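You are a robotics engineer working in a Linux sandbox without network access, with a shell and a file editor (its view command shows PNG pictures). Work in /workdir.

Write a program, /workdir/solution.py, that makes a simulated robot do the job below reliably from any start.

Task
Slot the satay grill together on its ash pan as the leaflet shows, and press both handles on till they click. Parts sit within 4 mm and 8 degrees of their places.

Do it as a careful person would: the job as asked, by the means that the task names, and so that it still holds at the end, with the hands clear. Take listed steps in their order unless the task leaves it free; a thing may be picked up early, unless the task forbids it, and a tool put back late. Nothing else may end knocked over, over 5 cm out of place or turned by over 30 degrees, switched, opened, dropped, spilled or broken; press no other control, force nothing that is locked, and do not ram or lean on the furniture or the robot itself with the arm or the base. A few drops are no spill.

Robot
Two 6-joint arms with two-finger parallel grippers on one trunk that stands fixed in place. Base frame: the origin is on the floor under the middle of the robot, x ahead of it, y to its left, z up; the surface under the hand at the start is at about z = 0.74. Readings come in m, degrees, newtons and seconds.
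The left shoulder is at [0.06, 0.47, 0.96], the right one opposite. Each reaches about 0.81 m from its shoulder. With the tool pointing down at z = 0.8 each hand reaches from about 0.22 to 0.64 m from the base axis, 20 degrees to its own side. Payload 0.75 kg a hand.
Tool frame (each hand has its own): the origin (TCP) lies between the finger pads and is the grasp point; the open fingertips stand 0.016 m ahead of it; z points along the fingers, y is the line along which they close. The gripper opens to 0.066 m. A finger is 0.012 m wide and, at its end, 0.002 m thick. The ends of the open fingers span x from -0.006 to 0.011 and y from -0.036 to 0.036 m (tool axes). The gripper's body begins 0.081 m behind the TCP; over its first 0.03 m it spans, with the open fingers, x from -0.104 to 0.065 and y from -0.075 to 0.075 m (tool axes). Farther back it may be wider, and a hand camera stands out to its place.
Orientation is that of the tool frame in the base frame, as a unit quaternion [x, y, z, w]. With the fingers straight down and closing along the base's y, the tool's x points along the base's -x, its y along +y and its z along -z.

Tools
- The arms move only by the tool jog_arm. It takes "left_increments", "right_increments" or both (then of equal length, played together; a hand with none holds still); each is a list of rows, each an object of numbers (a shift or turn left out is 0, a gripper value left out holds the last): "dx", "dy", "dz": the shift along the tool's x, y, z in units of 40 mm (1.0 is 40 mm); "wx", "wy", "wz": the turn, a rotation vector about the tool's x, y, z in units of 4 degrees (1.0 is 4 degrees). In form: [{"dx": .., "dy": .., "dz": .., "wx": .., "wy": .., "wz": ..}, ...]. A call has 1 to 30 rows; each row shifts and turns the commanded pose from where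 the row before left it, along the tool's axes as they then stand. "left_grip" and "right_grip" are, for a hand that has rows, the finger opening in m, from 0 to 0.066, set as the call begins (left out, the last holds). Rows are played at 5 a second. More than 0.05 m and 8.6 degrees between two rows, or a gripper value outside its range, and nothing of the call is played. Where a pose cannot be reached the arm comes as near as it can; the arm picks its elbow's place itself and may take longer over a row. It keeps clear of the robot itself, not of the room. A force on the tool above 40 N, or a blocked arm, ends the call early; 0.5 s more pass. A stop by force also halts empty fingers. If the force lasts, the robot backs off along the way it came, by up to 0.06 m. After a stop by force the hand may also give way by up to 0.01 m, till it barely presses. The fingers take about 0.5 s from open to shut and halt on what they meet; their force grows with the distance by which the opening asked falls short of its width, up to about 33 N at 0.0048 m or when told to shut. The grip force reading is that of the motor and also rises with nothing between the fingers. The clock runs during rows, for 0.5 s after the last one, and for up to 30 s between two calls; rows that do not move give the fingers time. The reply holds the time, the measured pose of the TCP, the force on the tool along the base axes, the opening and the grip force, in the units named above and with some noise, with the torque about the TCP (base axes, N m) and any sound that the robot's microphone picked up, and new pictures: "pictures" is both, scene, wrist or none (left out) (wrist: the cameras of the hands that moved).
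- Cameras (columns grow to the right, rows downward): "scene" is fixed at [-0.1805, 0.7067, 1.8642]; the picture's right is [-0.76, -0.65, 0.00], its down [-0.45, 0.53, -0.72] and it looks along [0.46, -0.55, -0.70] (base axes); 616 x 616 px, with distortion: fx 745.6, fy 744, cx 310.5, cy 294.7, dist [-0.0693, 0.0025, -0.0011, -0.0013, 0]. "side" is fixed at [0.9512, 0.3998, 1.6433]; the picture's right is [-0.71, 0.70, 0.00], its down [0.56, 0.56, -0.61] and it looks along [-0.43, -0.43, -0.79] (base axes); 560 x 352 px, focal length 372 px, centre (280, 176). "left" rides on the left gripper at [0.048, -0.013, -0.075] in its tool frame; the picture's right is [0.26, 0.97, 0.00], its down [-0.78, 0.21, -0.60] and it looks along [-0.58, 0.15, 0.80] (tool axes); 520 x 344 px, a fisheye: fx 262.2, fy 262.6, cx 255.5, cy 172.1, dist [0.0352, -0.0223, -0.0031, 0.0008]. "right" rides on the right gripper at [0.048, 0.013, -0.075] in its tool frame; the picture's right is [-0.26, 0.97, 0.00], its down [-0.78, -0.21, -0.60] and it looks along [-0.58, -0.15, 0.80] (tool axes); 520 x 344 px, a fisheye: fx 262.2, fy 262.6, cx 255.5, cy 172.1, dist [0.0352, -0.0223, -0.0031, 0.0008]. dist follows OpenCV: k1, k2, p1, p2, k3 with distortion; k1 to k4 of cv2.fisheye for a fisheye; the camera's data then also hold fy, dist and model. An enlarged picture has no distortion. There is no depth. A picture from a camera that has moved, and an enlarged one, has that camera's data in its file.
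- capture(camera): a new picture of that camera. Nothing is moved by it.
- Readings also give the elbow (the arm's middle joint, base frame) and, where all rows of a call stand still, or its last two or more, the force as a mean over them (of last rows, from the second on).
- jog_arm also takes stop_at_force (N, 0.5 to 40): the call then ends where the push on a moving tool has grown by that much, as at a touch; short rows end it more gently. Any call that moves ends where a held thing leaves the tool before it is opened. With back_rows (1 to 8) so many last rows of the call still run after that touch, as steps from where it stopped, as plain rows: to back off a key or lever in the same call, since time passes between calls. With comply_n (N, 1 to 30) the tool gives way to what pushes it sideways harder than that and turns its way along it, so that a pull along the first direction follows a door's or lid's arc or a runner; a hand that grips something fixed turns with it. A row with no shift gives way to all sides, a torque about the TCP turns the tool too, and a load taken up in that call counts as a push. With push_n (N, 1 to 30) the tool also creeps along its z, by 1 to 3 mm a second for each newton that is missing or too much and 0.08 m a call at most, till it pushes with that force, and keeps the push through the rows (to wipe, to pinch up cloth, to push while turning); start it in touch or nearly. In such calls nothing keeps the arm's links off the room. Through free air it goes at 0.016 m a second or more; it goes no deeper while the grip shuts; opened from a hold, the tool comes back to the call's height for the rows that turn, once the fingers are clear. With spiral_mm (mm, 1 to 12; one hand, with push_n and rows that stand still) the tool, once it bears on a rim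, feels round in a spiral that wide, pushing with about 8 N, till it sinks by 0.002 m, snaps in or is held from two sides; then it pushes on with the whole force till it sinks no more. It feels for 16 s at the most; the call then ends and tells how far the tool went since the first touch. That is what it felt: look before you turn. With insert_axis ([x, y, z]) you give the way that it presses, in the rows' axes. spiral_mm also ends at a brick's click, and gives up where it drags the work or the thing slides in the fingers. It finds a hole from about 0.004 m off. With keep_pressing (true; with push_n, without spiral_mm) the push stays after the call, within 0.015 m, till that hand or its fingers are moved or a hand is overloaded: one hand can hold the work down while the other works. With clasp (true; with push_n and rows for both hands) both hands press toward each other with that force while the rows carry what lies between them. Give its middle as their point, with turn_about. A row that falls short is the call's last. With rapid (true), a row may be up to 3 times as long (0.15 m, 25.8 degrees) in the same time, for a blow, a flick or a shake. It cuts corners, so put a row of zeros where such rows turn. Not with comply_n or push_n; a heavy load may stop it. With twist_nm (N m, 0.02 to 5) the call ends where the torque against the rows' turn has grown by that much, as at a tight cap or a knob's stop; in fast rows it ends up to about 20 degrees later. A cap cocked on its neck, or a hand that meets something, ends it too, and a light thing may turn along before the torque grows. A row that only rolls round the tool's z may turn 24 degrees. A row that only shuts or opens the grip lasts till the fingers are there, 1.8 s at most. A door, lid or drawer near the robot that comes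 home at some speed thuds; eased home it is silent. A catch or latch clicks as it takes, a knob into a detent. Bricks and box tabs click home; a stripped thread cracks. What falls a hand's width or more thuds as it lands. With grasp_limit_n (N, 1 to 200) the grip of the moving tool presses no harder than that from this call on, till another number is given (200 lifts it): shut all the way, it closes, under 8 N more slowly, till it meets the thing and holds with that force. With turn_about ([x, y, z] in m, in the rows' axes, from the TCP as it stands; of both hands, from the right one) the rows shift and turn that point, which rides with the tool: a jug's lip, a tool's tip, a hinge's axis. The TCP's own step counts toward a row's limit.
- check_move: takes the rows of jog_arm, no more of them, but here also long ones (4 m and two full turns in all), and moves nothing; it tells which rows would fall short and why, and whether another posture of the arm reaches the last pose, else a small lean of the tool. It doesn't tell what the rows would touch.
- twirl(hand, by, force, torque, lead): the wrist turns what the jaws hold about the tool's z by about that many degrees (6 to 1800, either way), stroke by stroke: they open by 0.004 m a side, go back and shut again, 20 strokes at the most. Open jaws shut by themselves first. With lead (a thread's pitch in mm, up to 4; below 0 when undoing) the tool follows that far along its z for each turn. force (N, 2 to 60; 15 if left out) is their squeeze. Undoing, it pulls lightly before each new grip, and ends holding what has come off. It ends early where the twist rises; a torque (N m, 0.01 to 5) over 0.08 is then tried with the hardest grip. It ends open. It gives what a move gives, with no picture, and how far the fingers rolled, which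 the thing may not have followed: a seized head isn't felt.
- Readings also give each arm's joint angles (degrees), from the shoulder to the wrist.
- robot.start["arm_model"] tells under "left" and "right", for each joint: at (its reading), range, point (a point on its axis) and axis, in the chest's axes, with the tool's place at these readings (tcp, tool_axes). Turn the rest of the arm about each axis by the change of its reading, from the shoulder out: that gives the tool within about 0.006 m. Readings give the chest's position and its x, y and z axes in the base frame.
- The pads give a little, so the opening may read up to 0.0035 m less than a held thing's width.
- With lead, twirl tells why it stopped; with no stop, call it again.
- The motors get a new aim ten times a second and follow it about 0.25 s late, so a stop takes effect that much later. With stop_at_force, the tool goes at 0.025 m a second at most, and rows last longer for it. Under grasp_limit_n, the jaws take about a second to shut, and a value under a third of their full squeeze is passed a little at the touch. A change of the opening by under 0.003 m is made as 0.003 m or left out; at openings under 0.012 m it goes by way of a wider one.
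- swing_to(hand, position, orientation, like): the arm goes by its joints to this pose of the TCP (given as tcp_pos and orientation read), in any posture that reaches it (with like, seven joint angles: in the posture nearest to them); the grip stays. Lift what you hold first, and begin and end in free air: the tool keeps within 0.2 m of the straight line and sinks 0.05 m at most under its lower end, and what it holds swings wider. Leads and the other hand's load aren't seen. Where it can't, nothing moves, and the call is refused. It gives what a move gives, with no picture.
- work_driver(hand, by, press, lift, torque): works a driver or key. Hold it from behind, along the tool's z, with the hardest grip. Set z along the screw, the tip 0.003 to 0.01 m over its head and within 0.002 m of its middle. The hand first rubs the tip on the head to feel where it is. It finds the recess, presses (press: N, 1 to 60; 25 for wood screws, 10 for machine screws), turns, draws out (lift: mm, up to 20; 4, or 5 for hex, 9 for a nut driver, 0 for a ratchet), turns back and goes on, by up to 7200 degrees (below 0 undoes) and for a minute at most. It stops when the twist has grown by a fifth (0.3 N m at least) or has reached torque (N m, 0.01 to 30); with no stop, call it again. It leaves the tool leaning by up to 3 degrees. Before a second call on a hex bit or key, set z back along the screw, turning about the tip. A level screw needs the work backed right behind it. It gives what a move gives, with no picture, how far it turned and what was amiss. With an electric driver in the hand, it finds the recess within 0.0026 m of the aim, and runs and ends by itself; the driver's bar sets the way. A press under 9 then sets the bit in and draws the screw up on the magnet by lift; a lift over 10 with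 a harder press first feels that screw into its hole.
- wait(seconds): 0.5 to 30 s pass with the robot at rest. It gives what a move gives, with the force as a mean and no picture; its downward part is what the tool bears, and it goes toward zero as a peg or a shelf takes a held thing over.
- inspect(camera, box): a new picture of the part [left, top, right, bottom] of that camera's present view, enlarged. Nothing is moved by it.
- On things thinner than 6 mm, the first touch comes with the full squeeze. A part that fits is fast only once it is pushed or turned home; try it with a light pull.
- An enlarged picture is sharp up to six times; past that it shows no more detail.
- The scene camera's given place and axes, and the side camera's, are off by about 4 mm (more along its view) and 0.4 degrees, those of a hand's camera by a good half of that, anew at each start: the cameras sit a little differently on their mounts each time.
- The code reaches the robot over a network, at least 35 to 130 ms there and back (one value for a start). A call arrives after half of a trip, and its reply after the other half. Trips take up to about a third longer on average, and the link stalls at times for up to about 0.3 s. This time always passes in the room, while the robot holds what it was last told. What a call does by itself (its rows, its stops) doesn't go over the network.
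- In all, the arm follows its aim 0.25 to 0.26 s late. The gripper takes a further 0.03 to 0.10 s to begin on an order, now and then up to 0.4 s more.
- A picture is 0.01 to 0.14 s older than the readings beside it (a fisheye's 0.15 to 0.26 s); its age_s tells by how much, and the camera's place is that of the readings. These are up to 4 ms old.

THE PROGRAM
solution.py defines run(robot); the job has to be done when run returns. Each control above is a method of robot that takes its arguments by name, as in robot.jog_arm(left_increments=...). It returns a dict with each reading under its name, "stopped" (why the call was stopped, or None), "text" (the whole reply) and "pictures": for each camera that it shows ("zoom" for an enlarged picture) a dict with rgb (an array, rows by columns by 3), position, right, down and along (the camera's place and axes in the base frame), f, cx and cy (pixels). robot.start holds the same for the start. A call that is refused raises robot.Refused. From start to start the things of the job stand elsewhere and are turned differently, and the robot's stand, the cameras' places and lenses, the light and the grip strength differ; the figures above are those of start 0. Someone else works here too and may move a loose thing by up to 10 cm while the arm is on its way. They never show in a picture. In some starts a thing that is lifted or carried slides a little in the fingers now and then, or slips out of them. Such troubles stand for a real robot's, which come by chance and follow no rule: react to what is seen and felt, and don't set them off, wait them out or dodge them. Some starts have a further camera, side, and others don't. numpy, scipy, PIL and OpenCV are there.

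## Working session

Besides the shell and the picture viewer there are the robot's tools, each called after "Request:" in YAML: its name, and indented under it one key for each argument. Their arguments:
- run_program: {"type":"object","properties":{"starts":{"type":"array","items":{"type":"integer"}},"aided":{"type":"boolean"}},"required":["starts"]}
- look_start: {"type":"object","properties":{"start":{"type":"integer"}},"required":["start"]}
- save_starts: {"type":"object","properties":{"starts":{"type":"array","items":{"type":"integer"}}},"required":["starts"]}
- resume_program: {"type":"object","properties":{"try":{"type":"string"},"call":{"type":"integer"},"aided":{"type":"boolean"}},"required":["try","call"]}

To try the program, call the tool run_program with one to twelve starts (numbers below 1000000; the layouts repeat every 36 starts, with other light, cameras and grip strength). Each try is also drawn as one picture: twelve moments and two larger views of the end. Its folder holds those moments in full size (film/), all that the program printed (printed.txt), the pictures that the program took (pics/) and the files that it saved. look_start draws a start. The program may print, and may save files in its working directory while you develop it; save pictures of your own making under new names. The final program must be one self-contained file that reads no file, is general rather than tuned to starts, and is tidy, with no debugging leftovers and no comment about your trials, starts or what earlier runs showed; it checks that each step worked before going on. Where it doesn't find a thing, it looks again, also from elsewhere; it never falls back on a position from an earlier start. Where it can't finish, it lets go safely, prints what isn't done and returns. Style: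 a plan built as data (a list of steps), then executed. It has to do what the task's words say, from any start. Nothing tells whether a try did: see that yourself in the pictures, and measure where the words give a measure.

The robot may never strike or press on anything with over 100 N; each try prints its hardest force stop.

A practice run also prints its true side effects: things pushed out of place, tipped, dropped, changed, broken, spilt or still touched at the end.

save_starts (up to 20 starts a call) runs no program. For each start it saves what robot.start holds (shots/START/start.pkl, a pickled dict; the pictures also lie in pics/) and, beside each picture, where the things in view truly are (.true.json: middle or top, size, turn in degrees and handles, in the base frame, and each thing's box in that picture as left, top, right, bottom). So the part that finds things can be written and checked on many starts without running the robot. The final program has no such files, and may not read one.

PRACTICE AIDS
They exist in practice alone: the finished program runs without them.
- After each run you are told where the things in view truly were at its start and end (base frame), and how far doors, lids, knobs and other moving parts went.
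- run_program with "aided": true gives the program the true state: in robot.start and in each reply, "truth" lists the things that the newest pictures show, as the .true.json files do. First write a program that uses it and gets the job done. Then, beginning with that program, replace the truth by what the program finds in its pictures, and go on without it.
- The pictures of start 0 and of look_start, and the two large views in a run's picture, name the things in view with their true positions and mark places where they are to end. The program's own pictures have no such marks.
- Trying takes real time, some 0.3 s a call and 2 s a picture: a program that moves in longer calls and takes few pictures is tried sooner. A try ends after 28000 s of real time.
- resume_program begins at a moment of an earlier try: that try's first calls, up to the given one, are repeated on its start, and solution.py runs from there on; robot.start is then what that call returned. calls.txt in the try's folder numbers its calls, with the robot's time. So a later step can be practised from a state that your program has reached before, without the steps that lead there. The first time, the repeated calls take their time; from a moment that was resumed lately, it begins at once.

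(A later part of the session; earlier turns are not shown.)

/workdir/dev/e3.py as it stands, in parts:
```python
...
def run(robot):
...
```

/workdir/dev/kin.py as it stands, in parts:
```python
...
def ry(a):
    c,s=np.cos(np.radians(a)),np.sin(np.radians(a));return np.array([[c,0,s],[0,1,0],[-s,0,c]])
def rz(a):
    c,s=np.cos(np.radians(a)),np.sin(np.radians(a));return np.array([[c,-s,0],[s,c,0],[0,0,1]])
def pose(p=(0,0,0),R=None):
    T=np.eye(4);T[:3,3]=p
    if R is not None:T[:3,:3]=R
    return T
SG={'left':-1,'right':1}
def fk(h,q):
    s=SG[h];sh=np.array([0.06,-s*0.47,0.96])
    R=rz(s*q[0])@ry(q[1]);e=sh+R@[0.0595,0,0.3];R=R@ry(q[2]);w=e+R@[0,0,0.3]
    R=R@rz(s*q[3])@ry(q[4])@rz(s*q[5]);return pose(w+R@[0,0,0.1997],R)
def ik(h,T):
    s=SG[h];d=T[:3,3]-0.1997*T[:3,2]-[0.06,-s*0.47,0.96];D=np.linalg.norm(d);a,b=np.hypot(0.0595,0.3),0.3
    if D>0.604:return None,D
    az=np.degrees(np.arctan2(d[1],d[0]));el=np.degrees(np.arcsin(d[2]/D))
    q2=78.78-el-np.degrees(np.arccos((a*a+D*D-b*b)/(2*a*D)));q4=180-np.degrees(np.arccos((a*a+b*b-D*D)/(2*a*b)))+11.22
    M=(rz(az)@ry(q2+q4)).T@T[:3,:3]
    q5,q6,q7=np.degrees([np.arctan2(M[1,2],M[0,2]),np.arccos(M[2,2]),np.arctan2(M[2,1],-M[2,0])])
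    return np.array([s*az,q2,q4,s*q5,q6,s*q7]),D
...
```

View /workdir/v/a.png

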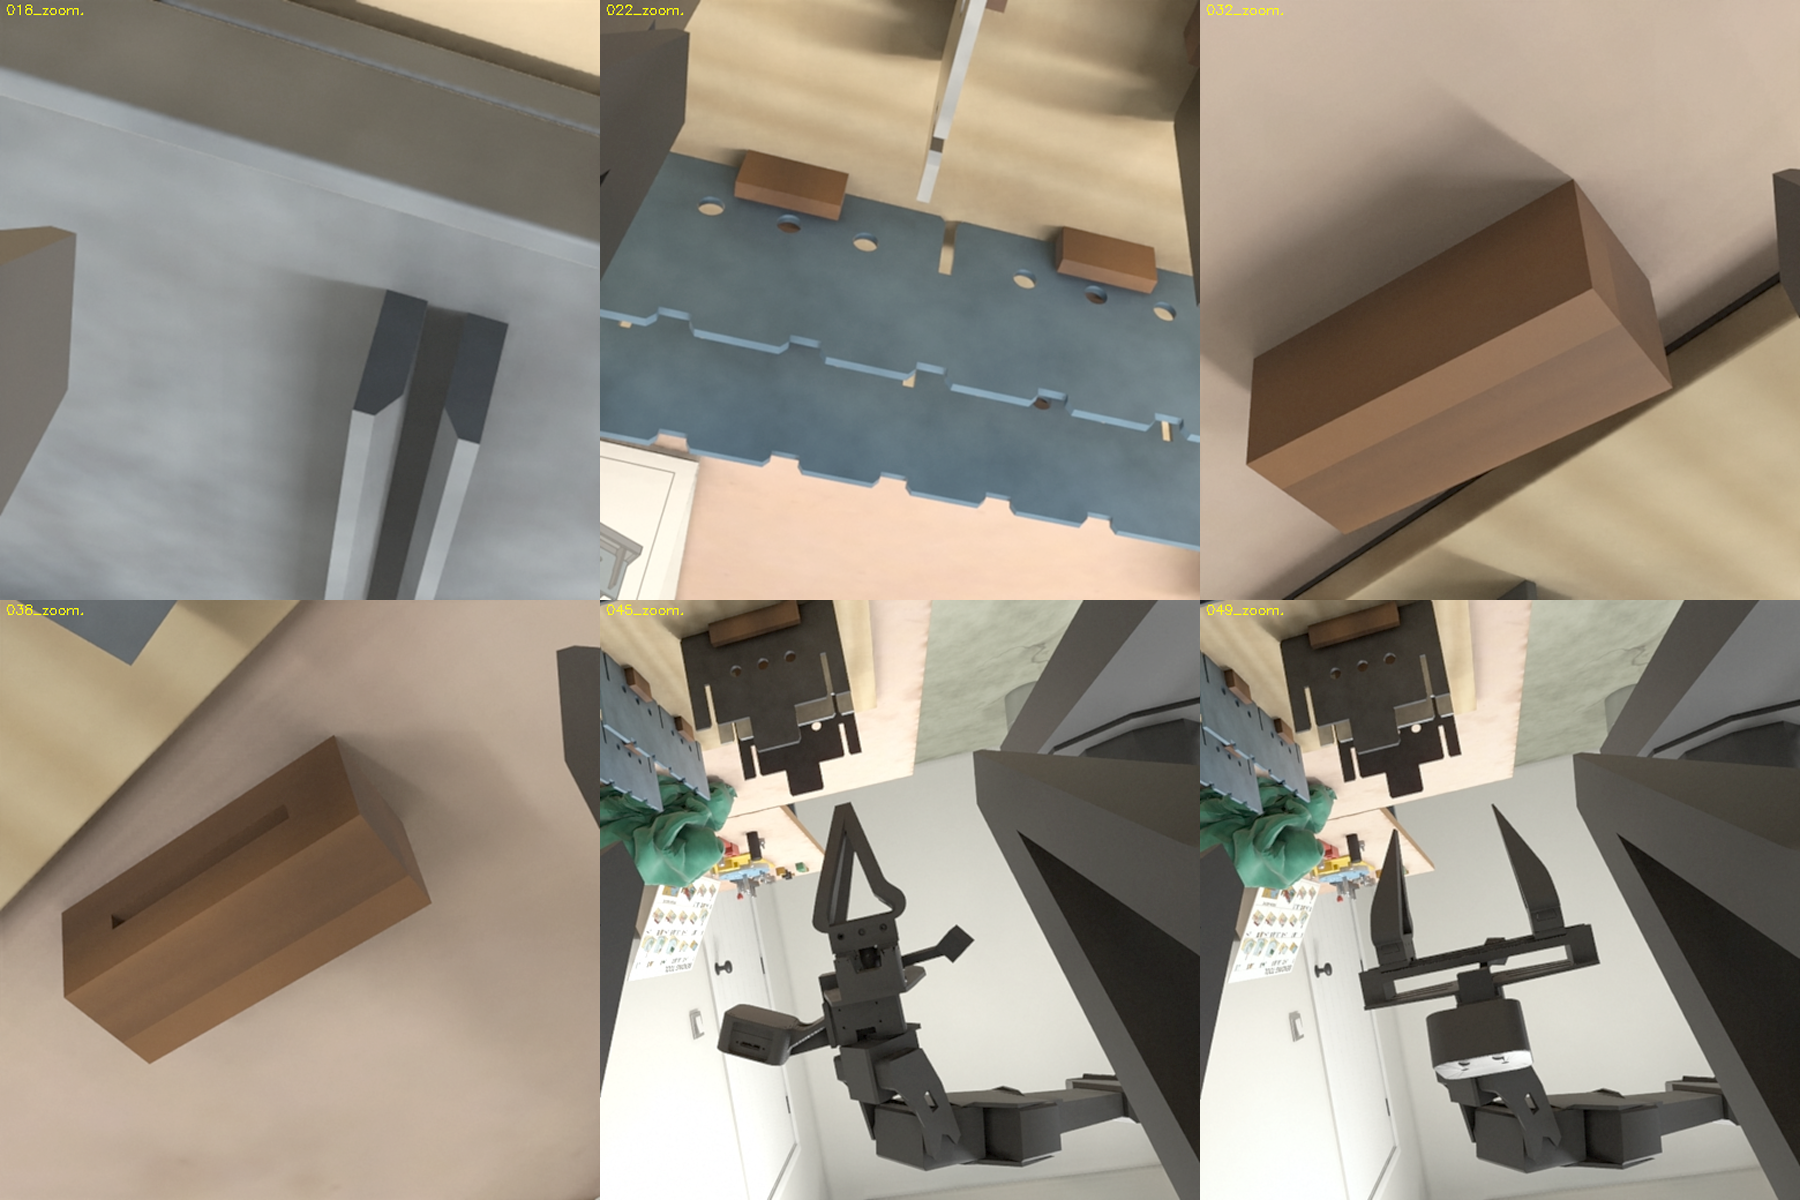

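```bash
cd /workdir
cat > dev/fric.py <<'EOF'
import pickle,sys
from kin import *
np.set_printoptions(suppress=True,precision=2,linewidth=160)
from scipy.optimize import least_squares
def meas(d,h):
    q=np.delete(np.array(d[h+'_joint angles']),2);p=np.array(d[h+'_tcp_pos']);R=Rot.from_quat(d[h+'_orientation']).as_matrix()
    def f(x):
        T=fk(h,x);return np.r_[(x-q)/0.03,(T[:3,3]-p)/1e-4,np.degrees(Rot.from_matrix(T[:3,:3]@R.T).as_rotvec())/0.035]
    r=least_squares(f,q);return r.x,r.cost
def seq(run,h,hyp):
    L=pickle.load(open(f'/workdir/runs/{run}/log.pkl','rb'));d=L[0][2]
    C=pose(d[h+'_tcp_pos'],Rot.from_quat(d[h+'_orientation']).as_matrix() if hyp==0 else ry(180));out=[]
    for n,k,d in L[1:]:
        if n!='jog_arm' or h+'_increments' not in k: continue
        q0=ik(h,C)[0]
        for r in k[h+'_increments']:
            C=C@pose([r.get(a,0)*0.04 for a in('dx','dy','dz')],Rot.from_rotvec([r.get(a,0)*4 for a in('wx','wy','wz')],degrees=True).as_matrix())
        qc=ik(h,C)[0];q,c=meas(d,h);out.append((qc,q,qc-q0,c,'pictures' in k))
    return out
def grav(h,q):
    def U(q):
        s=SG[h];R=rz(s*q[0])@ry(q[1]);e=R@[0.0595,0,0.3];w=e+R@ry(q[2])@[0,0,0.3];T=fk(h,q);return np.array([e[2],w[2],T[2,2]*0.1,T[2,0]*0.1])
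    return np.array([(U(q+np.eye(6)[i]*0.01)-U(q))/np.radians(0.01) for i in range(6)])
if __name__=='__main__':
  for run in('004_start5','004_start8','004_start17'):
    for h in SG:
      for hyp in (0,1):
        S=[s for s in seq(run,h,hyp) if s[4]];o=[]
        for j in range(6):
            SS=[s for s in S if abs(s[2][j])>3]
            cols={0:[],1:[0,1],2:[1],3:[2],4:[2],5:[3]}[j]
            X=np.array([[1,np.sign(s[2][j]),*grav(h,s[1])[j][cols]] for s in SS]);y=np.array([s[0][j]-s[1][j] for s in SS])
            c=np.linalg.lstsq(X,y,rcond=None)[0];o.append(f'{c} {np.std(y-X@c):.2f}')
        print(run[4:],h[0],hyp,' '.join(o))
  for s in seq('005_start5','left',0)[-46:]: print(s[2],s[0]-s[1],round(s[3],1))
EOF
cd dev; python3 fric.py
```

```text
start5 l 0 [0.1  0.09] 0.10 [-1.39  1.07 10.31 -5.85] 0.19 [-1.28  0.41 -4.6 ] 0.27 [-0.63  0.18 -0.11] 0.36 [-0.2   0.26  1.36] 0.30 [ 0.41  0.14 -2.27] 0.42
start5 l 1 [0.08 0.08] 0.09 [1.35 1.08 0.25 4.08] 0.18 [-2.08  0.45 -8.4 ] 0.29 [-0.25  0.31  9.07] 0.36 [-0.81  0.18  7.41] 0.25 [-0.08  0.06 -7.05] 0.61
start5 r 0 [0.02 0.12] 0.10 [-1.28  1.03 10.6  -5.56] 0.13 [-0.91  0.35 -3.12] 0.23 [  0.08   0.3  -10.16] 0.27 [-0.04  0.25  1.11] 0.25 [-0.02  0.17 -2.56] 0.26
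start5 r 1 [0.02 0.13] 0.10 [0.6  1.05 3.6  1.41] 0.17 [-1.2   0.41 -4.35] 0.27 [-0.06  0.21  4.42] 0.25 [-0.55  0.21  2.08] 0.27 [ 0.14  0.22 -7.4 ] 0.28
start8 l 0 [0.05 0.11] 0.08 [ 1.71  1.1  -3.95  6.01] 0.13 [-0.3   0.32 -1.44] 0.23 [-0.16  0.14 -6.11] 0.34 [-0.23  0.24 -1.03] 0.23 [ 0.12  0.26 -0.67] 0.34
start8 l 1 [0.03 0.14] 0.06 [  4.92   1.11 -16.01  18.13] 0.14 [-1.17  0.24 -6.69] 0.29 [-0.11  0.26 10.4 ] 0.44 [-1.06  0.1   2.92] 0.27 [-0.01  0.12 -1.64] 0.63
start8 r 0 [0.04 0.15] 0.09 [1.16 1.01 0.06 4.02] 0.11 [0.37 0.29 0.65] 0.20 [-0.01  0.19 -4.88] 0.33 [-0.09  0.16  8.8 ] 0.19 [ 0.07  0.25 -0.72] 0.29
start8 r 1 [0.03 0.17] 0.08 [ 2.61  1.03 -5.28  9.63] 0.14 [-1.06  0.37 -5.13] 0.19 [-0.01  0.17 10.56] 0.30 [-0.58  0.12  9.08] 0.18 [ 0.12  0.23 -5.64] 0.44
start17 l 0 [0.08 0.12] 0.14 [-1.13  1.1   9.45 -5.27] 0.22 [-2.06  0.44 -7.74] 0.33 [-0.51  0.07 -0.65] 0.42 [-0.27  0.29 -1.89] 0.27 [ 0.31  0.23 -4.97] 0.39
start17 l 1 [0.03 0.14] 0.13 [ 2.35  1.11 -3.4   7.64] 0.20 [ -3.47   0.42 -14.77] 0.34 [-0.18  0.23 10.8 ] 0.45 [-1.1   0.17  5.5 ] 0.31 [ -0.3    0.14 -10.51] 0.79
start17 r 0 [0.02 0.16] 0.11 [-1.12  0.94  8.39 -4.41] 0.11 [2.33 0.23 8.94] 0.34 [  0.01   0.23 -10.68] 0.29 [0.11 0.17 3.97] 0.31 [-0.02  0.19 -1.78] 0.30
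start17 r 1 [-0.02  0.17] 0.10 [0.29 0.96 3.   1.05] 0.12 [1.55 0.29 5.68] 0.34 [0.13 0.16 2.27] 0.25 [-0.38  0.15  4.18] 0.32 [ 0.01  0.23 -6.04] 0.21
[  3.86  15.21 -14.71 -21.03 -16.12 101.59] [ 0.25  0.56 -0.27 -0.99 -0.54  0.6 ] 10.4
[0. 0. 0. 0. 0. 0.] [ 0.25  0.54 -0.21 -1.02 -0.54  0.6 ] 4.6
[0. 0. 0. 0. 0. 0.] [ 0.25  0.54 -0.18 -1.02 -0.53  0.6 ] 4.9
[0. 0. 0. 0. 0. 0.] [ 0.24  0.5  -0.11 -1.02 -0.55  0.6 ] 4.6
[-0.08  0.16 -0.28  0.05  0.09 -0.14] [ 0.15  0.6  -0.36 -0.98 -0.44  0.46] 5.9
[-0.08  0.16 -0.29  0.05  0.09 -0.14] [ 0.1   0.53 -0.29 -0.91 -0.35  0.34] 5.5
[-0.08  0.16 -0.29  0.05  0.09 -0.14] [ 0.05  0.43 -0.04 -0.87 -0.27  0.35] 2.4
[-0.08  0.16 -0.29  0.05  0.09 -0.14] [ 0.04  0.42 -0.02 -0.84 -0.24  0.36] 9.3
[-0.08  0.16 -0.29  0.05  0.1  -0.14] [-0.    0.55 -0.26 -0.8  -0.16  0.25] 5.0
[-0.08  0.16 -0.29  0.05  0.1  -0.14] [-0.07  0.49 -0.24 -0.75 -0.07  0.13] 0.4
[-0.08  0.16 -0.3   0.05  0.1  -0.14] [-0.03  0.33 -0.01 -0.66 -0.15  0.18] 4.7
[ 0.08 -0.16  0.3  -0.05 -0.1   0.14] [ 0.06  0.18  0.26 -0.71 -0.19  0.32] 3.5
[ 0.08 -0.16  0.29 -0.05 -0.1   0.14] [ 0.15  0.01  0.54 -0.76 -0.28  0.46] 3.6
[ 0.08 -0.16  0.29 -0.05 -0.1   0.14] [ 0.21 -0.16  0.82 -0.79 -0.38  0.52] 5.3
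[ 0.08 -0.16  0.29 -0.05 -0.09  0.14] [ 0.27 -0.29  0.85 -0.87 -0.47  0.53] 1.4
[ 0.08 -0.16  0.29 -0.05 -0.09  0.14] [ 0.25 -0.46  1.03 -0.85 -0.54  0.54] 1.9
[ 0.08 -0.16  0.29 -0.05 -0.09  0.14] [ 0.23 -0.64  1.21 -0.89 -0.65  0.57] 2.6
[ 0.08 -0.16  0.28 -0.05 -0.09  0.14] [ 0.26 -0.79  0.87 -0.86 -0.54  0.6 ] 4.9
[-0.07 -0.17  0.31 -0.01 -0.16 -0.02] [ 0.18 -0.95  0.82 -0.83 -0.58  0.5 ] 3.8
[-0.07 -0.17  0.31 -0.01 -0.16 -0.02] [ 0.1  -1.1   0.73 -0.85 -0.51  0.48] 6.6
[-0.07 -0.17  0.31 -0.01 -0.15 -0.02] [ 0.04 -1.24  0.66 -0.82 -0.49  0.48] 5.7
[-0.07 -0.17  0.31 -0.01 -0.15 -0.02] [ 0.03 -1.36  0.62 -0.86 -0.49  0.41] 7.4
[-0.07 -0.17  0.3  -0.01 -0.15 -0.02] [-0.04 -1.54  0.91 -0.87 -0.64  0.39] 7.4
[-0.07 -0.17  0.3  -0.01 -0.15 -0.02] [ 0.03 -1.65  0.84 -0.88 -0.55  0.44] 3.1
[-0.07 -0.17  0.3  -0.01 -0.15 -0.02] [ 0.02 -1.83  0.97 -0.87 -0.56  0.41] 9.0
[ 0.07  0.17 -0.3   0.01  0.15  0.02] [ 0.11 -1.62  0.43 -0.83 -0.34  0.37] 9.1
[ 0.07  0.17 -0.3   0.01  0.15  0.02] [ 0.18 -1.44  0.14 -0.79 -0.17  0.38] 11.6
[ 0.07  0.17 -0.3   0.01  0.15  0.02] [ 0.18 -1.26 -0.11 -0.78 -0.07  0.43] 6.4
[ 0.07  0.17 -0.31  0.01  0.15  0.02] [ 0.25 -1.08 -0.39 -0.79  0.08  0.41] 10.5
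[ 0.07  0.17 -0.31  0.01  0.15  0.02] [ 0.24 -0.9  -0.32 -0.74  0.04  0.47] 6.7
[ 0.07  0.17 -0.31  0.01  0.16  0.02] [ 0.23 -0.74 -0.17 -0.75 -0.09  0.51] 2.3
[ 0.07  0.17 -0.31  0.01  0.16  0.02] [ 0.22 -0.56 -0.2  -0.75 -0.02  0.47] 9.6
[ 0.   -0.05 -0.1   0.03  0.14 -0.06] [ 0.22 -0.62 -0.22 -0.73  0.09  0.42] 6.2
[ 0.   -0.05 -0.1   0.03  0.14 -0.06] [ 0.19 -0.68 -0.01 -0.67 -0.09  0.28] 4.0
[ 0.   -0.05 -0.1   0.03  0.14 -0.06] [ 0.21 -0.72  0.01 -0.6  -0.03  0.24] 5.0
[ 0.   -0.05 -0.1   0.03  0.14 -0.06] [ 0.21 -0.76 -0.06 -0.6  -0.04  0.19] 3.1
[ 0.   -0.05 -0.1   0.03  0.14 -0.06] [ 0.19 -0.82 -0.02 -0.58 -0.14  0.2 ] 3.9
[ 0.   -0.05 -0.1   0.03  0.14 -0.06] [ 0.17 -0.86 -0.07 -0.55 -0.06  0.14] 5.0
[ 0.   -0.05 -0.1   0.03  0.14 -0.06] [ 0.18 -0.92 -0.12 -0.54 -0.07  0.16] 3.8
[ 0.    0.05  0.1  -0.03 -0.14  0.06] [ 0.19 -0.86  0.02 -0.57 -0.28  0.23] 3.1
[ 0.    0.05  0.1  -0.03 -0.14  0.06] [ 0.18 -0.79  0.13 -0.6  -0.42  0.29] 3.7
[ 0.    0.05  0.1  -0.03 -0.14  0.06] [ 0.18 -0.7   0.18 -0.63 -0.46  0.34] 7.2
[ 0.    0.05  0.1  -0.03 -0.14  0.06] [ 0.15 -0.65  0.32 -0.67 -0.57  0.39] 11.4
[ 0.    0.05  0.1  -0.03 -0.14  0.06] [ 0.15 -0.59  0.41 -0.67 -0.63  0.45] 11.9
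[ 0.    0.05  0.1  -0.03 -0.14  0.06] [ 0.15 -0.53  0.49 -0.68 -0.52  0.54] 5.0
[ 0.    0.05  0.1  -0.03 -0.14  0.06] [ 0.15 -0.47  0.58 -0.71 -0.66  0.6 ] 5.0
```

```bash
cd /workdir/dev; cat > fric2.py <<'EOF'
from fric import *
for run in('004_start5','004_start8','004_start17'):
  for h in SG:
    S=[s for s in seq(run,h,0) if s[4]]
    C=[fk(h,s[0]) for s in S];Q=np.array([s[1] for s in S]);D=np.array([s[2] for s in S]);G=np.array([grav(h,q) for q in Q])
    d=pickle.load(open(f'/workdir/runs/{run}/log.pkl','rb'))[0][2];P0=pose(d[h+'_tcp_pos'])
    def f(x):
        E=P0@pose(x[:3]*1e-3,Rot.from_rotvec(x[3:6],degrees=True).as_matrix())@np.linalg.inv(P0)
        qc=np.array([ik(h,E@c)[0] for c in C])
        sag=np.stack([0*Q[:,0],G[:,1,1]*x[12]+G[:,1,2]*x[13],G[:,2,1]*x[14]+G[:,2,2]*x[15],G[:,3,2]*x[16],G[:,4,2]*x[17],G[:,5,3]*x[18]],1)
        return ((qc-Q-np.sign(D)*x[6:12]-sag)*(np.abs(D)>3)).ravel()
    r=least_squares(f,np.zeros(19),loss='soft_l1',f_scale=0.1);print(run,h,d[h+'_orientation'],r.x[:6],r.x[6:12],r.x[12:],r.fun.reshape(-1,6).std(0))
print(np.c_[r.fun.reshape(-1,6),D.round()][:36])
EOF
python3 fric2.py
```

```text
004_start5 left [0.0, 1.0, 0.006, -0.003] [-1.16  1.56 10.36 -1.26 -0.6  -0.1 ] [0.12 1.08 0.41 0.2  0.2  0.17] [ 3.05  3.39  0.85 -0.29  4.97  4.79 -5.51] [0.08 0.16 0.22 0.12 0.19 0.24]
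004_start5 right [-0.001, 1.0, -0.003, -0.005] [-0.9  -1.31  5.44  0.5  -0.71  0.03] [0.16 1.   0.35 0.21 0.27 0.21] [ 2.73  0.84  0.17  2.92 -1.3   1.56 -1.11] [0.08 0.12 0.17 0.18 0.23 0.21]
004_start8 left [0.0, 1.0, 0.005, -0.004] [ 0.02 -0.45 13.02 -1.32 -0.85 -0.05] [0.16 1.16 0.47 0.13 0.23 0.23] [ 3.1   0.4   1.32  2.91  4.59  4.62 -1.06] [0.04 0.13 0.19 0.13 0.17 0.15]
004_start8 right [-0.001, 1.0, -0.003, -0.004] [ 0.69  0.02  6.32  0.6  -0.88 -0.02] [0.18 0.95 0.38 0.08 0.21 0.24] [ 2.62  1.79  1.31 -2.39 10.18  7.69 -1.69] [0.07 0.11 0.11 0.16 0.15 0.21]
004_start17 left [0.0, 1.0, 0.006, -0.004] [-0.48  0.36 13.24 -1.3  -0.85 -0.06] [0.15 1.13 0.42 0.13 0.23 0.24] [ 3.13  2.95  0.85  0.11  4.39  3.88 -5.96] [0.11 0.19 0.28 0.24 0.21 0.27]
004_start17 right [-0.001, 1.0, -0.004, -0.003] [-1.25 -1.23  4.27  0.57 -0.57 -0.1 ] [0.21 0.93 0.31 0.13 0.13 0.21] [ 2.87  1.36  0.37 -3.82  1.51  5.58 -2.42] [0.06 0.1  0.27 0.18 0.27 0.17]
[[   0.      0.      0.     -0.     -0.      0.      0.      0.      0.      0.      0.      0.  ]
 [   0.01    0.03   -0.     -0.22    0.07    0.33  -11.     -7.     -2.     35.     26.    -24.  ]
 [   0.      0.31    0.15   -0.57   -0.41    0.38   19.    -14.     25.    -22.    -24.     22.  ]
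 [   0.     -0.1     0.24   -0.07   -0.08    0.05   -1.    -11.     15.     11.      7.     80.  ]
 [   0.     -0.05    0.03    0.18   -0.38   -0.07   -1.     23.    -25.     22.    -18.     47.  ]
 [   0.1    -0.     -0.     -0.05   -0.      0.32   -4.     -2.      2.     23.     -2.    -44.  ]
 [   0.09    0.08   -0.04    0.      0.27    0.13   -4.    -12.     14.      0.      5.     -7.  ]
 [   0.11   -0.05   -0.18   -0.06   -0.1     0.17  -18.     12.    -16.     14.     16.     42.  ]
 [  -0.     -0.      0.63    0.25   -0.58   -0.18    2.      2.     -3.     -5.      3.    -12.  ]
 [  -0.06   -0.15    0.02    0.     -0.05   -0.25   -8.     -8.      9.     -2.    -25.    -60.  ]
 [  -0.19    0.     -0.06    0.06    0.09   -0.08  -31.      2.     -4.     17.     28.    -13.  ]
 [   0.06   -0.02    0.22   -0.02   -0.38    0.18   12.    -13.     23.    -21.    -18.     25.  ]
 [   0.      0.      0.      0.     -0.      0.      0.      0.      0.      0.      0.      0.  ]
 [  -0.      0.02    0.72   -0.18   -0.66    0.22   11.    -36.     53.    -20.    -27.      4.  ]
 [  -0.01   -0.03    0.46    0.22   -0.55    0.3    -9.     34.    -44.     21.     13.     -8.  ]
 [  -0.08   -0.02   -0.04    0.2     0.03    0.14  -39.    -20.     27.      6.     -9.    -68.  ]
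 [   0.03   -0.01   -0.34    0.29    0.16    0.05   35.     18.    -14.    -18.    -27.      4.  ]
 [  -0.07   -0.07   -0.1     0.3     0.17   -0.09   -9.     -5.     -7.     11.     39.     34.  ]
 [   0.05    0.     -0.     -0.01    0.39    0.24  -17.      3.      2.     17.    -23.   -107.  ]
 [  -0.      0.04    0.      0.17   -0.25   -0.02   -1.      4.     -1.    -11.      8.      6.  ]
 [   0.06    0.11   -0.49   -0.21    0.56    0.25  -10.     -7.      8.      6.      6.     40.  ]
 [   0.02    0.01    0.01   -0.02    0.      0.24   34.      4.    -10.    -36.    -15.    -46.  ]
 [   0.     -0.      0.     -0.01   -0.1    -0.03   -2.      1.     -1.     30.     -4.     38.  ]
 [  -0.      0.24   -0.2    -0.02    0.21   -0.03  -13.    -27.     39.     -6.      7.     29.  ]
 [   0.     -0.      0.     -0.     -0.      0.      0.      0.      0.      0.      0.      0.  ]
 [   0.08    0.03   -0.      0.1     0.04   -0.    -24.      5.     -3.     43.    -12.      3.  ]
 [  -0.      0.12   -0.03   -0.     -0.08    0.08    3.      4.     -6.     -3.      3.      8.  ]
 [  -0.08   -0.01    0.47    0.38   -0.12   -0.02   -7.      9.    -28.     28.     30.    -56.  ]
 [   0.01   -0.08   -0.17    0.12    0.11    0.11  -30.    -10.     20.     -9.    -14.    -89.  ]
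 [   0.04   -0.31    0.09   -0.02    0.21    0.     20.    -14.     30.    -17.    -43.     13.  ]
 [   0.     -0.      0.     -0.     -0.     -0.     -0.      1.     -1.      1.      1.      2.  ]
 [  -0.08    0.     -0.      0.25    0.02   -0.02    8.     -1.      0.    -18.    -15.    -77.  ]
 [   0.     -0.     -0.      0.      0.     -0.      0.      0.      0.      0.      0.      0.  ]
 [  -0.      0.     -0.      0.      0.      0.      0.      0.      0.      0.      0.      0.  ]
 [  -0.13    0.06   -0.82    0.41    0.46   -0.42   16.    -19.     34.    -34.    -20.     -6.  ]
 [  -0.05   -0.01   -0.      0.05    0.16   -0.13  -25.     -5.      2.     38.     21.     56.  ]]
```

```bash
cd /workdir/dev
cat > rect2.py <<'EOF'
import json,cv2,numpy as np
def rect(f,o,u,v,U,V,s=7):
    j=json.load(open(f+'.json'));im=cv2.imread(f+'.png');R=np.array([j['right'],j['down'],j['along']])
    a,b=np.meshgrid(np.arange(U[0],U[1],1/s),np.arange(V[1],V[0],-1/s))
    P=(np.array(o)+a[...,None]*1e-3*np.array(u)+b[...,None]*1e-3*np.array(v)-j['position'])@R.T
    w=cv2.remap(im,(P[...,0]/P[...,2]*j['f']+j['cx']).astype('f'),(P[...,1]/P[...,2]*j['f']+j['cy']).astype('f'),cv2.INTER_CUBIC)
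    return grid(w,U,V,s)
def grid(w,U,V,s):
    w=(255*(w/255.)**0.6).astype(np.uint8);g=w.copy()
    for x in range(-500,500,10):
        if U[0]<=x<=U[1]: X=int(round((x-U[0])*s));cv2.line(g,(X,0),(X,9999),(0,0,255),1);cv2.putText(w,str(x),(X+1,10),0,0.35,(0,0,0));cv2.putText(g,str(x),(X+1,10),0,0.35,(0,0,0))
        if V[0]<=x<=V[1]: X=int(round((V[1]-x)*s));cv2.line(g,(0,X),(9999,X),(0,0,255),1);cv2.putText(w,str(x),(0,X-1),0,0.35,(0,0,0));cv2.putText(g,str(x),(0,X-1),0,0.35,(0,0,0))
    return cv2.addWeighted(w,0.65,g,0.35,0)
if __name__=='__main__':
    P='/workdir/runs/003_start3/pics/'
    a=rect(P+'006_zoom',(0.49,0.3215,0.75),(1,0,0),(0,0,1),(-70,70),(-12,112),6)
    b=rect(P+'006_zoom',(0.49,0.2515,0.75),(1,0,0),(0,0,1),(-70,70),(-12,112),6)
    cv2.imwrite('/workdir/v/a.png',np.hstack([a,b]))
EOF
python3 rect2.py
```

```text
(no output)
```

View /workdir/v/a.png

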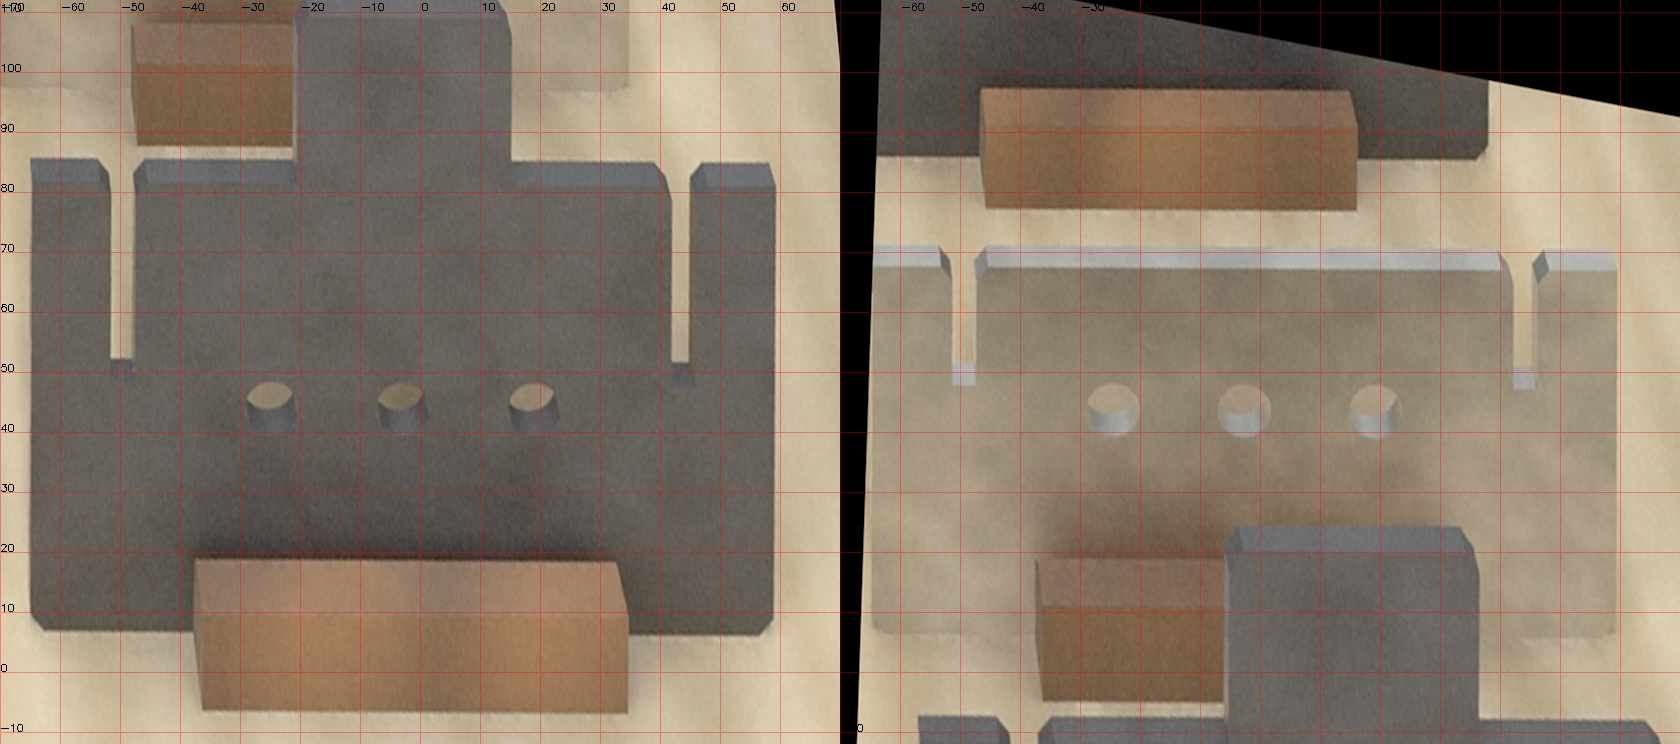

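```bash
cd /workdir; python3 - <<'EOF'
import pickle,numpy as np,cv2
from scipy.spatial.transform import Rotation as Rot
np.set_printoptions(suppress=True,precision=2,linewidth=160)
rows=[]
for h,(x0,y0) in (('left',(312,125)),('right',(155,125))):
  M=[];o=[]
  for s in range(18):
    d=pickle.load(open(f'shots/{s}/start.pkl','rb'));p=d['pictures'][h];m=d['arm_model'][h];R=np.array(m['tool_axes']).T
    c=R.T@(p['position']-m['tcp']-[0,0,0.96]);Rc=np.array([p['right'],p['down'],p['along']])@R
    M.append(np.r_[c*1e3,Rot.from_matrix(Rc.T).as_rotvec(degrees=True),p['f'],p['cx'],p['cy']])
    X=Rc@(np.array([0.002,0.033 if h=='left' else -0.033,0.016])-c);r=np.hypot(*X[:2]);t=np.arctan2(r,X[2]);t*=1+np.polyval(list(p['dist'])[::-1]+[0],t*t);uv=X[:2]/r*t*p['f']+[p['cx'],p['cy']]
    im=cv2.resize(p['rgb'][y0:y0+40,x0:x0+50,::-1],None,fx=4,fy=4,interpolation=cv2.INTER_CUBIC)
    cv2.circle(im,tuple(((uv-[x0,y0]+.5)*4).astype(int)),2,(0,0,255),-1);cv2.line(im,(0,56),(200,56),(255,0,0));cv2.line(im,(100,0),(100,200),(255,0,0));o.append(im)
  print(h,np.mean(M,0),np.std(M,0));rows+=[np.hstack(o[:9])]
cv2.imwrite('v/a.png',np.vstack(rows))
EOF
grep -v '^$' runs/005*/printed.txt | head -10 | grep -v cmd; ls runs/005_start5/pics/*left.png
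```

```text
left [ 47.67 -12.38 -74.53 -31.15 -23.98  72.44 262.2  255.5  172.1 ] [0.9  0.71 0.16 0.05 0.04 0.05 0.   0.   0.  ]
right [ 47.57  12.63 -75.22 -25.68 -33.37 100.8  262.2  255.5  172.1 ] [0.35 0.37 0.12 0.05 0.04 0.05 0.   0.   0.  ]
0.04 0.1
0.0199 0.1
0.0079 0.1
0.0 26.0
0.0658 0.1
runs/005_start5/pics/000_left.png
runs/005_start5/pics/016_left.png
runs/005_start5/pics/020_left.png
runs/005_start5/pics/023_left.png
runs/005_start5/pics/024_left.png
runs/005_start5/pics/025_left.png
runs/005_start5/pics/027_left.png
runs/005_start5/pics/028_left.png
```

View /workdir/v/a.png

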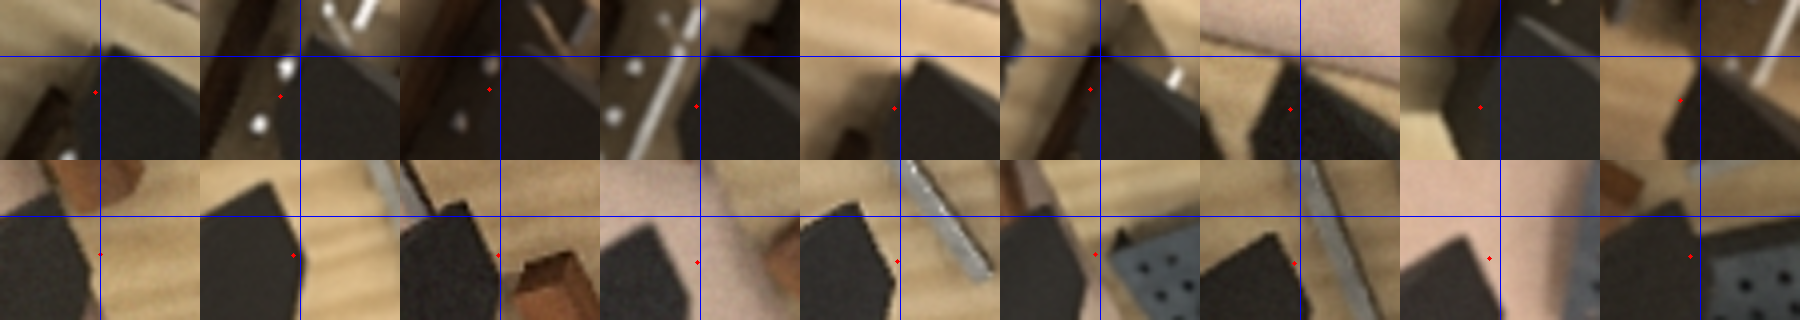

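```bash
cd /workdir; python3 - <<'EOF'
import cv2,numpy as np
P='runs/005_start5/pics/'
ims=[cv2.resize(cv2.imread(P+f'{i:03d}_left.png'),None,fx=1.8,fy=1.8,interpolation=cv2.INTER_CUBIC) for i in (20,23,24,27)]
o=np.vstack([np.hstack(ims[:2]),np.hstack(ims[2:])]);cv2.imwrite('v/a.png',(255*(o/255.)**0.55).astype(np.uint8))
EOF
```

```text
(no output)
```

View /workdir/v/a.png

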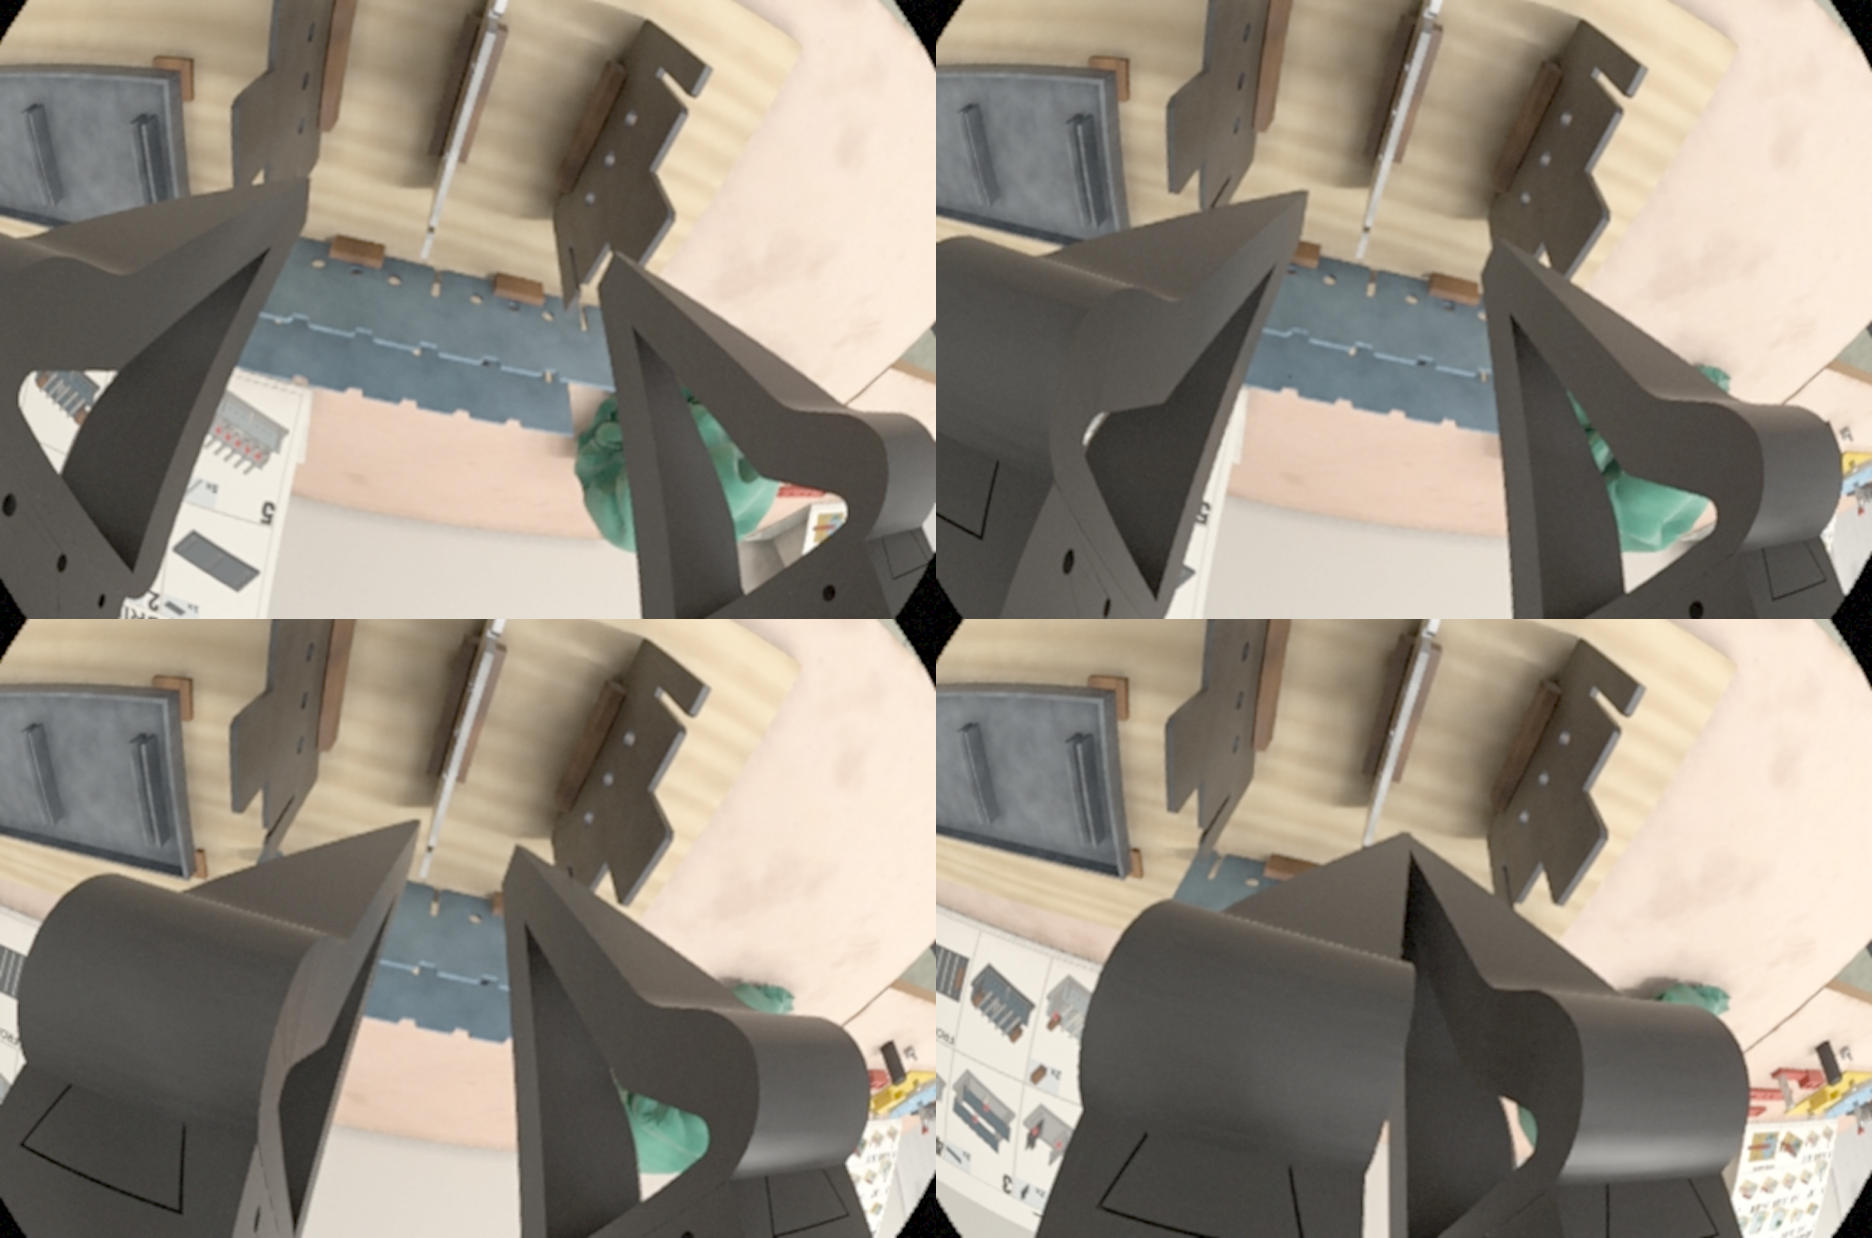

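```bash
cd /workdir/dev; python3 - <<'EOF'
import numpy as np,cv2
from kin import *
from scipy.optimize import least_squares
np.set_printoptions(suppress=True,precision=2,linewidth=160)
K=np.array([[262.2,0,255.5],[0,262.6,172.1],[0,0,1]]);D=np.array([0.0352,-0.0223,-0.0031,0.0008])
O=np.array([[0,0],[936,0],[0,619],[936,619]]);W=np.array([66,40,19.9,0])/2
def ray(p,i):
    uv=(np.array(p)-O[i]+.5)/1.8-.5;r=np.r_[cv2.fisheye.undistortPoints(uv.reshape(1,1,2),K,D).ravel(),1];return r/np.linalg.norm(r)
obs={'A':([(613,252),(1496,240),(515,846),None],[(309,177),(1308,190),(419,821),None]),'B':([(600,286),(1482,273),(503,878),None],[(305,219),(1303,228),(414,857),None]),
'C':([(779,404),(1644,396),(643,1000),(1492,987)],[(125,274),(1178,300),(345,939),(1402,966)]),'H':([(632,322),(1511,313),(526,920),None],[(270,250),(1277,265),None,None])}
def f(x):
    R=Rot.from_rotvec(x[3:6],degrees=True).as_matrix();r=[(x[:3]-[47.67,-12.38,-74.53])/1.3,(x[3:6]-[-31.15,-23.98,72.44])/0.3]
    for k,(a,b) in enumerate(obs.values()):
        for s,l in((1,a),(-1,b)):
            for i,p in enumerate(l):
                if p: X=(x[6+3*k:9+3*k]+[0,W[i],0])*[1,s,1]-x[:3];r.append((X/np.linalg.norm(X)-R@ray(p,i))*262)
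    return np.concatenate(r)
r=least_squares(f,np.r_[47.67,-12.38,-74.53,-31.15,-23.98,72.44,np.zeros(12)]);print(r.x.reshape(-1,3),r.fun.std())
c=r.x[:3];R=Rot.from_rotvec(r.x[3:6],degrees=True).as_matrix()
def line(P0,pts,z,x0):
    def g(y):
        o=[]
        for s,i,p in pts:
            a=(P0+[0,W[i],0])*[1,s,1]-c;b=(np.r_[y,z]+[0,W[i],0])*[1,s,1]-c;n=np.cross(a,b);o.append(n@R@ray(p,i)/np.linalg.norm(n)*262)
        return o
    q=least_squares(g,x0);print(q.x,z,q.fun)
line(r.x[9:12],[(1,0,(646,618)),(1,1,(1514,618)),(1,2,(523,1237)),(1,3,(1407,1237)),(-1,0,(150,588)),(-1,1,(1174,618)),(-1,2,(303,1237))],-60,[-25,5])
line(r.x[6:9]+[0,1.5,0],[(1,0,(845,409)),(1,1,(1725,404)),(1,2,(745,1011)),(1,3,(1613,995)),(-1,0,(25,240)),(-1,1,(1047,259)),(-1,2,(187,893)),(-1,3,(1226,913))],-40,[20,20])
def pt(pts):
    A=[];b=[]
    for s,i,p in pts:
        d=R@ray(p,i)*[1,s,1];o=c*[1,s,1]-[0,W[i],0];M=np.eye(3)-np.outer(d,d);A.append(M);b.append(M@o)
    print(np.linalg.lstsq(np.vstack(A),np.hstack(b),rcond=None)[:2])
pt([(1,0,(888,470)),(1,1,(1763,470)),(1,2,(759,1080)),(1,3,(1584,1080))]);pt([(1,1,(1842,465)),(1,2,(869,1090)),(1,3,(1748,1100))])
pt([(1,2,(741,1175)),(1,3,(1562,1184)),(1,1,(1745,542))]);pt([(1,2,(838,1156)),(1,3,(1718,1170)),(1,1,(1812,528))])
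pt([(1,2,(720,1008)),(1,3,(1545,992)),(1,1,(1725,405))]);pt([(1,2,(835,1020)),(1,3,(1700,1010)),(1,1,(1808,408)),(-1,2,(100,876)),(-1,3,(1160,903))])
EOF
```

```text
[[ 47.67 -11.94 -74.53]
 [-31.15 -23.96  72.35]
 [  8.73   0.12  12.92]
 [  1.38  -0.58  10.46]
 [ 20.03   4.88 -41.68]
 [  3.32   1.38  -6.26]] 1.0995024315125919
[-23.58   6.48] -60 [ 0.56  0.81 -1.34 -7.5  -1.76 -4.75 -0.66]
[19.18 22.94] -40 [-1.27  2.39 -0.31  0.61  0.58 -0.23  1.8  -0.89]
(array([ 27.26,   6.23, -57.68]), array([0.36]))
(array([ 27.55,  23.11, -58.25]), array([1.13]))
(array([ 22.64,   5.95, -62.78]), array([0.56]))
(array([ 18.92,  26.82, -60.54]), array([0.45]))
(array([ 28.27,   4.4 , -51.03]), array([0.3]))
(array([ 27.49,  23.81, -48.86]), array([2.05]))
```

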